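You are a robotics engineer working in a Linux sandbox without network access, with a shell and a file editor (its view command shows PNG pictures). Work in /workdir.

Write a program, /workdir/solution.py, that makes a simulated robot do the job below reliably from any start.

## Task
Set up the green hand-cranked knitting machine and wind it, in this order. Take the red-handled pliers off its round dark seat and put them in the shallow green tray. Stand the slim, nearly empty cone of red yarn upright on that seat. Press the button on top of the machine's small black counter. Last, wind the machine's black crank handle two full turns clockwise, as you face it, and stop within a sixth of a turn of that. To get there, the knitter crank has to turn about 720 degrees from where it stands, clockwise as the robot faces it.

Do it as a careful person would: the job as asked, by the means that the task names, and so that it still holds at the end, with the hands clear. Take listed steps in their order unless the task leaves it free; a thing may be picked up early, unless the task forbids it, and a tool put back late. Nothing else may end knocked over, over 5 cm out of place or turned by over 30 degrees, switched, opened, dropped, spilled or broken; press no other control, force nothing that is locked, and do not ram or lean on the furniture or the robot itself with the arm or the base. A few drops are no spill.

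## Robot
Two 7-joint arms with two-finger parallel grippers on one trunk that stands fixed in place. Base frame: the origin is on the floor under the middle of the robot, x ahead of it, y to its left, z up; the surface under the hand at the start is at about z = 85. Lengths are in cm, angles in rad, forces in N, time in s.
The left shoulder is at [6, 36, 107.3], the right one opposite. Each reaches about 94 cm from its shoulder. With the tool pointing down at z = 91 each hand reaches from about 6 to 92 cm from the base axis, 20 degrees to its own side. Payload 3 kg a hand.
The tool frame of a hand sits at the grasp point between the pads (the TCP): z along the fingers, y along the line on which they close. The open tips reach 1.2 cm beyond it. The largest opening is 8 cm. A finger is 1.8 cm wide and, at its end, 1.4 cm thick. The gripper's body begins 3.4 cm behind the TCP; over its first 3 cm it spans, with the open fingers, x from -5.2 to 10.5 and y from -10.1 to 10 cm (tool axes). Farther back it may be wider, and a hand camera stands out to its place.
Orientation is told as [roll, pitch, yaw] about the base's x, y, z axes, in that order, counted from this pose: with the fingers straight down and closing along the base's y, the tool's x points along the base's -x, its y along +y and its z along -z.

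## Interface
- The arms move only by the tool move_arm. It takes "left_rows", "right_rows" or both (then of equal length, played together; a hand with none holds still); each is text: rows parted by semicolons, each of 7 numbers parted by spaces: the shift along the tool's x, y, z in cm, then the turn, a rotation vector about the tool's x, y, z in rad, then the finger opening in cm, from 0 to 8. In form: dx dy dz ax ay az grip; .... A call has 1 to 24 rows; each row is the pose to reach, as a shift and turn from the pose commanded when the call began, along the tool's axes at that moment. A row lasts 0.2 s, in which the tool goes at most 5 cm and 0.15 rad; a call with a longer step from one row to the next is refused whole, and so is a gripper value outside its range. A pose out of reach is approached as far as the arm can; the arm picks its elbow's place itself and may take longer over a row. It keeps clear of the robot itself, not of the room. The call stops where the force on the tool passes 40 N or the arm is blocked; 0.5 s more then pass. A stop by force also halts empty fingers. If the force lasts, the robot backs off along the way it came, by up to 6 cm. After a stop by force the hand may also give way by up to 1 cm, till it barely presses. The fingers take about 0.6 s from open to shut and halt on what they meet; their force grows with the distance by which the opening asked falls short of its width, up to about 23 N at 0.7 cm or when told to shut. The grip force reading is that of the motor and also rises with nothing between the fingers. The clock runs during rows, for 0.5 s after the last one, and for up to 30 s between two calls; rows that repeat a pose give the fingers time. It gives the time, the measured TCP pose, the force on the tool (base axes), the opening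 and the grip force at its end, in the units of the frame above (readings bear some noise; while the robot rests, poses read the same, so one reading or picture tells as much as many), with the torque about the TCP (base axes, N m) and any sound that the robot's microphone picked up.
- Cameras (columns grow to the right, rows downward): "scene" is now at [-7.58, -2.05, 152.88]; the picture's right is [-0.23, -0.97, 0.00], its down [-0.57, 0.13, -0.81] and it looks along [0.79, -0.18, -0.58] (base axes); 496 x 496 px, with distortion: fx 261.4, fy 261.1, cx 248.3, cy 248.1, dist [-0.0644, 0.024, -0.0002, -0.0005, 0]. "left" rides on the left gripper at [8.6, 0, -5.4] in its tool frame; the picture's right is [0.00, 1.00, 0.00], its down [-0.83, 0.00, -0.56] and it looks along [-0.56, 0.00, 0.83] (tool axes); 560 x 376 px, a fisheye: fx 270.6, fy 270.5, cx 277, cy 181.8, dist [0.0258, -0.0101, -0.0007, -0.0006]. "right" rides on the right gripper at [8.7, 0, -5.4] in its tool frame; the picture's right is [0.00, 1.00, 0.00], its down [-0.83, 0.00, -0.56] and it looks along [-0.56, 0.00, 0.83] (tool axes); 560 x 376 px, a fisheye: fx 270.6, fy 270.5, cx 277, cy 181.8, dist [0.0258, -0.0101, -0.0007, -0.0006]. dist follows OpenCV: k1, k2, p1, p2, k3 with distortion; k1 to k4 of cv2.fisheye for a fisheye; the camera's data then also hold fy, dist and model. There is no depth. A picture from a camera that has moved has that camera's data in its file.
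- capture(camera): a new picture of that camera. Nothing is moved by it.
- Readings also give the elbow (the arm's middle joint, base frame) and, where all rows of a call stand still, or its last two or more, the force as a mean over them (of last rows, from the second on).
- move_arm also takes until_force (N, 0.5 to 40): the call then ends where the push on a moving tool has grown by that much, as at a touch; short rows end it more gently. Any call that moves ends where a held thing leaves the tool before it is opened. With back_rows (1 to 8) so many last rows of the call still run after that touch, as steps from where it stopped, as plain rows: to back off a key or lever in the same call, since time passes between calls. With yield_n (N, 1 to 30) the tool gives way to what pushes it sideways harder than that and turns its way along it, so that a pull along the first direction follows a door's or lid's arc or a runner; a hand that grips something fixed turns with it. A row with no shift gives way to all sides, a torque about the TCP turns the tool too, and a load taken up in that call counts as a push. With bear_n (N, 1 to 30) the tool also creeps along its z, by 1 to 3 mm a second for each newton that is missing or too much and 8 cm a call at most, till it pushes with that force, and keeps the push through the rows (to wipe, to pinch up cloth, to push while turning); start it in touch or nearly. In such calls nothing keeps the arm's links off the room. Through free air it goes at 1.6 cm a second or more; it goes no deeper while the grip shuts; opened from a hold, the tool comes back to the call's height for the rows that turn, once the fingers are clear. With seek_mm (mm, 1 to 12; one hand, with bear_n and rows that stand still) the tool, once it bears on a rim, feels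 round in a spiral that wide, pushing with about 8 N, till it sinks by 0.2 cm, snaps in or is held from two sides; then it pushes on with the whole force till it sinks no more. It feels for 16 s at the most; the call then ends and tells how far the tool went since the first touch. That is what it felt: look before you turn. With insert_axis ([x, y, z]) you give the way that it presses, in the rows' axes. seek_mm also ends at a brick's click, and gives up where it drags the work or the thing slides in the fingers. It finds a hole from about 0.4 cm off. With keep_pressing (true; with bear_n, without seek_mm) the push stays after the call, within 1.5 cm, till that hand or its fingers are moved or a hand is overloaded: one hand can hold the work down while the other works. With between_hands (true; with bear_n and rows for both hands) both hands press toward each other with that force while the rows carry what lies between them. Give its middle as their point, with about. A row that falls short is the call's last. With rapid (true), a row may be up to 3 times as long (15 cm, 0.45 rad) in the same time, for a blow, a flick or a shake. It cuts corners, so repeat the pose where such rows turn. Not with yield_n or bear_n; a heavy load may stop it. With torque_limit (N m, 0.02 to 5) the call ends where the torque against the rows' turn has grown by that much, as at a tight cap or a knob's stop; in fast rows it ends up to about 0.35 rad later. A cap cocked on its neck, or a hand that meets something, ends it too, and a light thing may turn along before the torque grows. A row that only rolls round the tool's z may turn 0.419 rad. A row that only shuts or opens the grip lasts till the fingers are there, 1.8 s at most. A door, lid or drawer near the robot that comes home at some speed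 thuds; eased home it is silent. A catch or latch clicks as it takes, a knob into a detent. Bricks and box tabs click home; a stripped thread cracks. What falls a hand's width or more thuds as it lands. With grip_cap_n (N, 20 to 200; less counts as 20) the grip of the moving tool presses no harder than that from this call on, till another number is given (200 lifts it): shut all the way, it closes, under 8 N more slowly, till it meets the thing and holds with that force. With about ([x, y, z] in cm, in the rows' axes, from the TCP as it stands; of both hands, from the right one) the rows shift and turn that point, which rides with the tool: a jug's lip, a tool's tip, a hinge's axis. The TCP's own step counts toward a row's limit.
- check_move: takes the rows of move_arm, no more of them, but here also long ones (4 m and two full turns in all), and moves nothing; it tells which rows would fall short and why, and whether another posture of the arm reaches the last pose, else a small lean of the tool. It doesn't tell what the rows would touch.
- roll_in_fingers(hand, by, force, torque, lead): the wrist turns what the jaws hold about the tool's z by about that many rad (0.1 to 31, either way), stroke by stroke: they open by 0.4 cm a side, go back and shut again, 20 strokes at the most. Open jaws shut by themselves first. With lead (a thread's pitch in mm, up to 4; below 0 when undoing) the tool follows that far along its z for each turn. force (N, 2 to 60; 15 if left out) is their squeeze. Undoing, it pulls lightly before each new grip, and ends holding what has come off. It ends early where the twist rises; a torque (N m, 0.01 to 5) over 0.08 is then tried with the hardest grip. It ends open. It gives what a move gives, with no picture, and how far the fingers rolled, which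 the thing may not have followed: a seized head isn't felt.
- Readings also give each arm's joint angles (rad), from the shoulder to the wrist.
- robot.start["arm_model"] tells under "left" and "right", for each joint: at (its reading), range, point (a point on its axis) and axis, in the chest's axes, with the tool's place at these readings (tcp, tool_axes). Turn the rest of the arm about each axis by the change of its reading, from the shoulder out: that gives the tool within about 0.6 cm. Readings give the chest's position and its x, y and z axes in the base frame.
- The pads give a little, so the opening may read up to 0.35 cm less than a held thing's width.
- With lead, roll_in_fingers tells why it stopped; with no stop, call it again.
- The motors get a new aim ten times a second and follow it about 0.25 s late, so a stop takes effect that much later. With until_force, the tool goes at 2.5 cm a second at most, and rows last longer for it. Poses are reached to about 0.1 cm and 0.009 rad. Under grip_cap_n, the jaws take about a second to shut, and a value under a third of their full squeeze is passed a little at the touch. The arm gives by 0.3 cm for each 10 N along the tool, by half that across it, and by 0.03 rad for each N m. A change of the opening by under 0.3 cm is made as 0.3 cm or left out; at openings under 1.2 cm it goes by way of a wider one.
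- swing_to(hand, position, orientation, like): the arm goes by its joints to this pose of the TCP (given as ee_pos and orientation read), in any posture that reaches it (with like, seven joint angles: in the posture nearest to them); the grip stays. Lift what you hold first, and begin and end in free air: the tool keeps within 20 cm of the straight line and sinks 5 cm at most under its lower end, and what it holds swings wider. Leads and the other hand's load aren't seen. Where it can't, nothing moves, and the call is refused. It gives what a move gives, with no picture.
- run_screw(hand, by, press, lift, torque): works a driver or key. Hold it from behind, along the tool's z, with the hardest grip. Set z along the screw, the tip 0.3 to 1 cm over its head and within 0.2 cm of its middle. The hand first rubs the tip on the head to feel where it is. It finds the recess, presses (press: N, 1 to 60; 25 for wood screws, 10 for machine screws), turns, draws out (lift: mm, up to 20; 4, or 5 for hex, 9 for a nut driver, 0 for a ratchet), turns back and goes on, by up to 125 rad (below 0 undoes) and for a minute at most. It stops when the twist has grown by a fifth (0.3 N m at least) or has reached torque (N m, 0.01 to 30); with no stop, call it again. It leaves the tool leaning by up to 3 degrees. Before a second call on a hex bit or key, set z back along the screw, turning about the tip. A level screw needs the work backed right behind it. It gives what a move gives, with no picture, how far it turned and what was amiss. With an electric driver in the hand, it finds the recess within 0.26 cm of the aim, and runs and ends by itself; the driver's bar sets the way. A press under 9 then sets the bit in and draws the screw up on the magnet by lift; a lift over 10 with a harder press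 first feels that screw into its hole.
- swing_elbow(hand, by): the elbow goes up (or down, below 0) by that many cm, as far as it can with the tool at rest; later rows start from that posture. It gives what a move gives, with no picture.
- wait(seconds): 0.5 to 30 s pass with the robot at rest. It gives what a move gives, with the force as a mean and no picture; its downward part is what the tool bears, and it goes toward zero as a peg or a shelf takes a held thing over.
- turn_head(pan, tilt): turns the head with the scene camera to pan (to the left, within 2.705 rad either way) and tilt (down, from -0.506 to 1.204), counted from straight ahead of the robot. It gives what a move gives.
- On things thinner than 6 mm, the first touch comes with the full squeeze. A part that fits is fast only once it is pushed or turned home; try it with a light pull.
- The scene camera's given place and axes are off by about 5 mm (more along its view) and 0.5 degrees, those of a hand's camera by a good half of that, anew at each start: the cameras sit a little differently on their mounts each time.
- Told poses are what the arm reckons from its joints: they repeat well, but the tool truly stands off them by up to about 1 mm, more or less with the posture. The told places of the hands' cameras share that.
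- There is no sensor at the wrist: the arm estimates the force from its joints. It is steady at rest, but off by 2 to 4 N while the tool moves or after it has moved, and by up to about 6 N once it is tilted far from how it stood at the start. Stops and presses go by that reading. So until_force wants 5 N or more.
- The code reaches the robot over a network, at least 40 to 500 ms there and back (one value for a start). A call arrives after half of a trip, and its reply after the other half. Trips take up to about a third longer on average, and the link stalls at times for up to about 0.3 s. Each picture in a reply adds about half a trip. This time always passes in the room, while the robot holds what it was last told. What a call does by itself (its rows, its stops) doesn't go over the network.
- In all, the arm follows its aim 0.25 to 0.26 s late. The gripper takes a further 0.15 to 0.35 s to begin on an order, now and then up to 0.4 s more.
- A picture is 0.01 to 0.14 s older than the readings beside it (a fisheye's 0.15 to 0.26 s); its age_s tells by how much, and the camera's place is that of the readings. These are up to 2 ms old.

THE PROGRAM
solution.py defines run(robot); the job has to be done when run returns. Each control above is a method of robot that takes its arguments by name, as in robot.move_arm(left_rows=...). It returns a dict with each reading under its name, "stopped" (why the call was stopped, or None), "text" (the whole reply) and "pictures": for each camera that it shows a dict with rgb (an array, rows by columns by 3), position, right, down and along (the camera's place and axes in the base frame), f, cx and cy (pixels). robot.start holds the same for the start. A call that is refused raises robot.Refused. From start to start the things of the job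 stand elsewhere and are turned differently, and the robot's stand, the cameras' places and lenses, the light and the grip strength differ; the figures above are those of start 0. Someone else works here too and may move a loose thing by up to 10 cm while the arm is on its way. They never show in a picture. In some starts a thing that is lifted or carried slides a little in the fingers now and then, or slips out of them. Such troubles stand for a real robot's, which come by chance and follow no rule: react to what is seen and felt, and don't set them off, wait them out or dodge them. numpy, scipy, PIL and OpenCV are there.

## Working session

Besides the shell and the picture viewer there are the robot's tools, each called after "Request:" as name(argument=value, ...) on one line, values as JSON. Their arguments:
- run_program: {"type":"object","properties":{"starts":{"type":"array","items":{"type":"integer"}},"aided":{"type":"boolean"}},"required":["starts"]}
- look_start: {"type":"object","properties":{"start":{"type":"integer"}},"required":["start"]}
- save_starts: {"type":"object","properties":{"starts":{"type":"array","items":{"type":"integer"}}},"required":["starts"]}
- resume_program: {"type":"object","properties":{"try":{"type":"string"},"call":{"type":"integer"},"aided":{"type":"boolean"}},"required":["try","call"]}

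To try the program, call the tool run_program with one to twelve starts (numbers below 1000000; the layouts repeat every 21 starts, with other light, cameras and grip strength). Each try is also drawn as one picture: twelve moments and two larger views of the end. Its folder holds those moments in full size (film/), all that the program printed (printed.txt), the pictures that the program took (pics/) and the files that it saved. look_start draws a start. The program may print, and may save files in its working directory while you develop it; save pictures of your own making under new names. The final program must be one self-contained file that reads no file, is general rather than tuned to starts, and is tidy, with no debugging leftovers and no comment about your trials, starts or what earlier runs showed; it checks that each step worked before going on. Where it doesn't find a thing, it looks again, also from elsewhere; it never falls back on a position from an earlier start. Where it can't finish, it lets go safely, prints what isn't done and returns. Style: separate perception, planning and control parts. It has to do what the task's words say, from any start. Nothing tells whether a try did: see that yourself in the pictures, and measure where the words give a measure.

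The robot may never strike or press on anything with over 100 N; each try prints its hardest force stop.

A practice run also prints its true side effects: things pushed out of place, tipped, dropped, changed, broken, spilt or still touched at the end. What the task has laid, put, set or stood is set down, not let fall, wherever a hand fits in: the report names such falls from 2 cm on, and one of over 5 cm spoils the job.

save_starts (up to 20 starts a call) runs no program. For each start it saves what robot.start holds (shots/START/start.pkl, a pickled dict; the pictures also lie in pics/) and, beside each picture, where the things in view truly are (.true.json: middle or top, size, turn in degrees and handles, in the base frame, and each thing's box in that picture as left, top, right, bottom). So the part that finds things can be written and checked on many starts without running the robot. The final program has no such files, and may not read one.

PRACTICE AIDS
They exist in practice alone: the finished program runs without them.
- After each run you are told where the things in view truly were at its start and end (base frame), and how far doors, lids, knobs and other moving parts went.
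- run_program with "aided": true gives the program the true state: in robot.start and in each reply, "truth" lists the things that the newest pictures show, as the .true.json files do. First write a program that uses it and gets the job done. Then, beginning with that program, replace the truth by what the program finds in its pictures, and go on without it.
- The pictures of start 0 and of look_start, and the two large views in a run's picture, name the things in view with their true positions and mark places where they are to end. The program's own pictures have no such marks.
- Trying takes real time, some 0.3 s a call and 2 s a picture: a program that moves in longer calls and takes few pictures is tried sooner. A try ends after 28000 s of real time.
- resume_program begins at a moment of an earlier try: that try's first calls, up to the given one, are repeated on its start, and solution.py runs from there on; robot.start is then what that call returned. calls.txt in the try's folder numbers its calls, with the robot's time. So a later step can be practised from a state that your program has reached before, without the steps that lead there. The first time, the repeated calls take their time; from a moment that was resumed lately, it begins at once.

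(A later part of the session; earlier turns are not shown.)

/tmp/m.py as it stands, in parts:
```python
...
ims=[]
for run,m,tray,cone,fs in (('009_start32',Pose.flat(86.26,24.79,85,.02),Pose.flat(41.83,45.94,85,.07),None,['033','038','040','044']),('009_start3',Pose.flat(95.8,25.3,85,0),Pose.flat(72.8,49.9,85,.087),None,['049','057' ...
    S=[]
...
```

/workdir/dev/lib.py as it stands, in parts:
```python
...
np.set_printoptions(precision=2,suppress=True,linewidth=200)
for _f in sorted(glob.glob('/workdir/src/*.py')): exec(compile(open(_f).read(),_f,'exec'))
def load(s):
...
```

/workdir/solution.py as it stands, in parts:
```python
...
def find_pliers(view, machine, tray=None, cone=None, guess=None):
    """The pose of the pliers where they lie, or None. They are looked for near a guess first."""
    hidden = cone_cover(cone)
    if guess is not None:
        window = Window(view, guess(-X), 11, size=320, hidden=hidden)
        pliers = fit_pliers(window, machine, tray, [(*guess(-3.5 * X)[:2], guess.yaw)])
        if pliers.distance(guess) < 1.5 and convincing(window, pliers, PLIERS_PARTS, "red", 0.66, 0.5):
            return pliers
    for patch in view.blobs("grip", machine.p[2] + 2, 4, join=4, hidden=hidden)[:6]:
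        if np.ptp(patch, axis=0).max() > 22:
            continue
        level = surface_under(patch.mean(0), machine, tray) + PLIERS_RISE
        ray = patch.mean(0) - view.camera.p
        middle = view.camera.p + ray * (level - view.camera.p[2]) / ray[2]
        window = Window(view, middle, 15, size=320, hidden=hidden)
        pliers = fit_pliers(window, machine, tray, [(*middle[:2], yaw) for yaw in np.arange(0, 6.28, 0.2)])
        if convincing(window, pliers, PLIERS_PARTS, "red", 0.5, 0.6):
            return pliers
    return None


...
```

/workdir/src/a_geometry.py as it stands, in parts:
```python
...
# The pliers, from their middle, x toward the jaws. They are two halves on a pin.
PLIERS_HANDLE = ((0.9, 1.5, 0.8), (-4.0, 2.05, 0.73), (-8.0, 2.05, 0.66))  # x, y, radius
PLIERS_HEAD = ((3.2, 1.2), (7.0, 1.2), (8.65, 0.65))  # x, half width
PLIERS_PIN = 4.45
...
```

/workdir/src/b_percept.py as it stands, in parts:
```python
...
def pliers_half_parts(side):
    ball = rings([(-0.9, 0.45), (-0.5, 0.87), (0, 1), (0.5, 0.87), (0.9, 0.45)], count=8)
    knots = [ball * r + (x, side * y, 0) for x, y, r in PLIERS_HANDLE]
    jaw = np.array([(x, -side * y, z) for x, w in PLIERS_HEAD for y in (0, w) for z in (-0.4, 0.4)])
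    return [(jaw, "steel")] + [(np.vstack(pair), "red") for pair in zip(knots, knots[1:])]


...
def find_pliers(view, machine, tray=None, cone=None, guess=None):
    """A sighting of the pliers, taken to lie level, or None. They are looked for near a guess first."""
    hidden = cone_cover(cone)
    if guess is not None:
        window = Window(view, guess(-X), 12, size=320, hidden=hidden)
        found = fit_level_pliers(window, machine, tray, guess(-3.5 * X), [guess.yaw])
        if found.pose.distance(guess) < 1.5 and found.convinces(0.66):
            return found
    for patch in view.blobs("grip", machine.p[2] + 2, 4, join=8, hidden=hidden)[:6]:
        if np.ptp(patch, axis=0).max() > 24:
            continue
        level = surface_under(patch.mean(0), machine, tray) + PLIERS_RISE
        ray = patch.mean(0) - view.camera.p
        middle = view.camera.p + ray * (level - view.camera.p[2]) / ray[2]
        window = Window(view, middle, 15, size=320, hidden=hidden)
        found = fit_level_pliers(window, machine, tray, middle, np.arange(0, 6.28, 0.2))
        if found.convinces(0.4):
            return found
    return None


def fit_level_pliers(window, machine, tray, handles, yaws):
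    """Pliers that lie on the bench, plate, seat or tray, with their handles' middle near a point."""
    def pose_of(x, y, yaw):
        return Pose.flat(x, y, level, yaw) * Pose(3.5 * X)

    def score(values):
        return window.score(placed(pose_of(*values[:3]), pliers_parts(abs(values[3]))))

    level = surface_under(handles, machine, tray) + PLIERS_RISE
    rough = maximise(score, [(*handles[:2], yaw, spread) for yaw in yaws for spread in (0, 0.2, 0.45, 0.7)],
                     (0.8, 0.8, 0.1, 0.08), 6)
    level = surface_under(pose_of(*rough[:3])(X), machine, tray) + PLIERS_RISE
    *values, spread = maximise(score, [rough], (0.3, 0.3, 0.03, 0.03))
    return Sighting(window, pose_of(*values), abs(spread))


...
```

```bash
cd /workdir && cat > dev/ed.py <<'E'
def sub(f,a,b):
    s=open(f).read(); assert s.count(a)==1,(f,s.count(a),a); open(f,'w').write(s.replace(a,b))
def between(f,a,b,new):
    s=open(f).read(); i=s.index(a); j=s.index(b,i) if b else len(s); open(f,'w').write(s[:i]+new+s[j:])
A,B,C,D,E=['/workdir/src/'+n+'.py' for n in ('a_geometry','b_percept','c_plan','d_control','e_job')]
E
python - <<'E'
exec(open('dev/ed.py').read())
sub(A,"PLIERS_HANDLE = ((0.9, 1.5, 0.8), (-4.0, 2.05, 0.73), (-8.0, 2.05, 0.66))  # x, y, radius",
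"PLIERS_HANDLE = ((0.9, 1.48, 0.0, 0.88), (-1.2, 1.83, -0.05, 0.73),  # x, y, z, radius\n                 (-4.5, 2.09, -0.14, 0.66), (-8.05, 2.03, -0.2, 0.64))")
sub(A,"((3.2, 1.2), (7.0, 1.2)","((2.2, 1.2), (7.0, 1.2)")
sub(B,"ball * r + (x, side * y, 0) for x, y, r in PLIERS_HANDLE","ball * r + (x, side * y, z) for x, y, z, r in PLIERS_HANDLE")
E
grep "spot cone" runs/009_start32/log.txt | head -1; sed -i 's/Pose.flat(41.83,45.94,85,.07),None/Pose.flat(41.83,45.94,85,.07),CONEP/' /tmp/m.py; sed -i "s/^ims=\[\]/ims=[]; import re; CONEP=Pose([float(x) for x in re.search(r'spot cone \\\\[(.*?)\\\\]',open('runs\/009_start32\/log.txt').read()).group(1).split()])/" /tmp/m.py; python /tmp/m.py
```

```text
spot cone [60.9  30.29 85.  ] yaw 0 up 1.00
009_start32 033 None
009_start32 038 [58.35 50.33 85.8 ] 45 0.34 [0.8 1. ] False 0.2
009_start32 040 [58.63 50.16 85.8 ] 47 0.2 [0.77 1.  ] False 0.2
    free [58.09 49.95 86.61] [22.7  11.03 44.4 ] 0.38 [0.83 0.81] 0.5
009_start32 044 [58.29 50.38 85.8 ] 44 0.38 [0.84 1.  ] False 0.2
    free [58.24 50.11 86.58] [21.07 11.8  44.5 ] 0.37 [0.8  0.8  0.82] 0.7
009_start3 049 [81.94 40.47 85.8 ] -179 0.0 [0.86 1.  ] False 0.2
009_start3 057 [81.95 40.4  85.8 ] -179 0.0 [0.86 1.  ] False 0.2
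    free [82.04 40.42 85.55] [  -2.15   -2.   -178.66] 0.01 [0.88 0.87] 0.4
009_start3 062 [82.41 40.6  85.8 ] -179 0.0 [0.83 1.  ] False 0.2
    free [82.12 40.42 85.19] [  -8.33    0.43 -178.67] 0.02 [0.73 0.87 0.87] 0.6
009_start3 064 [82.43 40.64 85.8 ] -178 0.0 [0.78 1.  ] False 0.2
    free [82.44 40.48 85.11] [  10.56    0.2  -178.46] 0.02 [0.69 0.77 0.85] 0.6
009_start31 032 [78.01  4.91 87.9 ] 100 0.14 [0.91 1.  ] True 0.2
009_start31 036 [77.78  5.36 87.9 ] 100 0.14 [0.92 1.  ] True 0.2
    free [77.85  5.07 87.53] [-2.15 -2.29 99.85] 0.15 [0.89 0.86] 0.4
009_start31 040 [77.79  5.21 87.9 ] 99 0.14 [0.92 1.  ] True 0.2
    free [77.86  5.13 87.74] [-1.7  -1.72 99.94] 0.14 [0.92 0.89 0.85] 0.5
009_start31 045 [78.08  5.   87.9 ] 100 0.14 [0.92 1.  ] True 0.2
    free [77.91  5.12 87.66] [ -1.43  -2.58 100.12] 0.14 [0.8  0.91 0.85] 0.5
```

View /tmp/a.png

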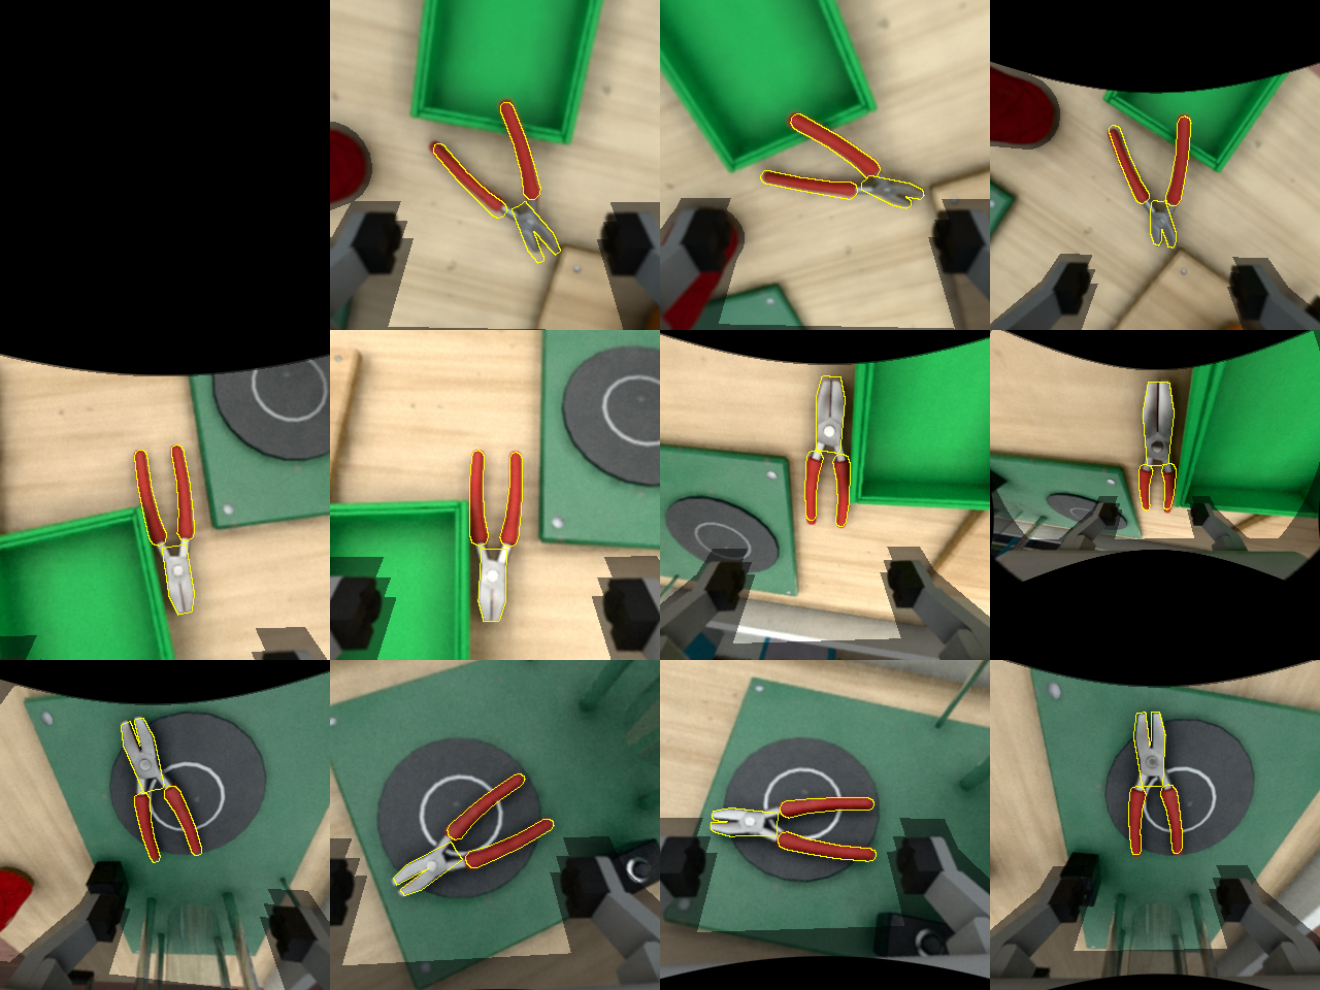

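```bash
cd /workdir && python - <<'E'
exec(open('dev/ed.py').read())
sub(B,"4, join=8,","4, join=4,"); sub(B,"(0, 0.2, 0.45, 0.7)","(0, 0.2, 0.4)")
E
python /tmp/m.py | head -7; for r in runs/009_start*; do echo $r $(grep -m1 "true nearly" $r/log.txt) $(grep -m1 "spot cone" $r/log.txt | cut -c1-32) "|" $(grep -m1 "true passed" $r/log.txt) $(grep -m1 "refine_machine" $r/log.txt | cut -c27-60); done
```

```text
009_start32 033 [58.89 50.7  85.8 ] 43 0.34 [0.77 1.  ] False 0.2
009_start32 038 [58.35 50.33 85.8 ] 45 0.34 [0.8 1. ] False 0.2
    free [58.29 50.23 86.56] [16.68 14.5  44.75] 0.34 [0.83 0.85] 0.4
009_start32 040 [58.65 50.19 85.8 ] 47 0.2 [0.77 1.  ] False 0.2
    free [58.53 50.13 86.02] [26.83  9.3  45.49] 0.45 [0.82 0.79 0.82] 0.7
009_start32 044 [58.2  50.26 85.8 ] 44 0.4 [0.85 1.  ] False 0.2
    free [58.2  50.05 86.39] [24.17 10.19 45.72] 0.42 [0.86 0.84 0.86] 0.7
runs/009_start16 true nearly empty cone [56.7, -13.9, 93.7] 72.0 0 spot cone [ 57.87 -13.47 85. ] | true passed sample tray [53.7, 26.3, 86.7] 96.0 0 '[85.93 -4.92 85. ] yaw -0 up 1.0
runs/009_start18 true nearly empty cone [60.3, 0.1, 93.7] 169.0 0 spot cone [61.15 0.89 85. ] ya | true passed sample tray [48.0, 26.7, 86.7] -163.0 0 '[86.26 -0.23 85. ] yaw -1 up 1.0
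runs/009_start19 true nearly empty cone [42.0, -44.2, 93.7] -175.0 0 spot cone [ 43.19 -43.97 85. ] | true passed sample tray [35.1, 15.7, 86.7] -105.0 0 '[ 76.28 -15.12 85. ] yaw 0 up 1
runs/009_start21 true nearly empty cone [49.8, -40.9, 93.7] 80.0 0 spot cone [ 50.93 -40.68 85. ] | true passed sample tray [56.7, 8.8, 86.7] 82.0 0 '[85.95 -0.03 85. ] yaw 0 up 1.00
runs/009_start23 true nearly empty cone [60.4, 23.7, 93.7] -39.0 0 spot cone [61.72 23.7 85. ] ya | true passed sample tray [49.2, 65.3, 86.7] -10.0 0 '[86.13 25.12 85. ] yaw 1 up 1.00
runs/009_start26 true nearly empty cone [60.4, -5.2, 93.7] 12.0 0 spot cone [61.06 -4.77 85. ] ya | true passed sample tray [43.6, 32.7, 86.7] 122.0 0 '[80.95 -4.9 85. ] yaw 0 up 1.00
runs/009_start27 true nearly empty cone [60.8, -6.8, 93.7] 95.0 0 spot cone [61.9 -6.03 85. ] ya | true passed sample tray [46.3, 16.1, 86.7] 88.0 0 '[80.92 0.35 85. ] yaw 0 up 1.00
runs/009_start29 true nearly empty cone [50.3, -23.1, 93.7] -64.0 0 spot cone [ 49.85 -22.71 85. ] | true passed sample tray [43.7, 0.2, 86.7] -52.0 0 '[ 80.88 -19.8 85. ] yaw -0 up
runs/009_start3 true nearly empty cone [63.8, 3.4, 93.7] 28.0 0 spot cone [65.43 4.04 85. ] ya | true passed sample tray [73.0, 48.8, 86.7] -179.0 0 '[95.8 25.03 85. ] yaw 0 up 1.00
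runs/009_start30 true nearly empty cone [38.1, 4.9, 93.7] 20.0 0 spot cone [38.98 4.68 85. ] ya | true passed sample tray [35.9, 31.2, 86.7] 49.0 0 '[75.75 5.5 85. ] yaw 0 up 1.00
runs/009_start31 true nearly empty cone [49.0, -10.8, 93.7] -28.0 0 spot cone [ 50.94 -10.33 85. ] | true passed sample tray [40.5, 21.8, 86.7] -104.0 0 '[80.75 5.08 85. ] yaw -0 up 1.0
runs/009_start32 true nearly empty cone [60.4, 31.7, 93.7] 175.0 0 spot cone [60.9 30.29 85. ] ya | true passed sample tray [43.5, 45.3, 86.7] 1.0 0 '[86.26 24.79 85. ] yaw 1 up 1.00
```

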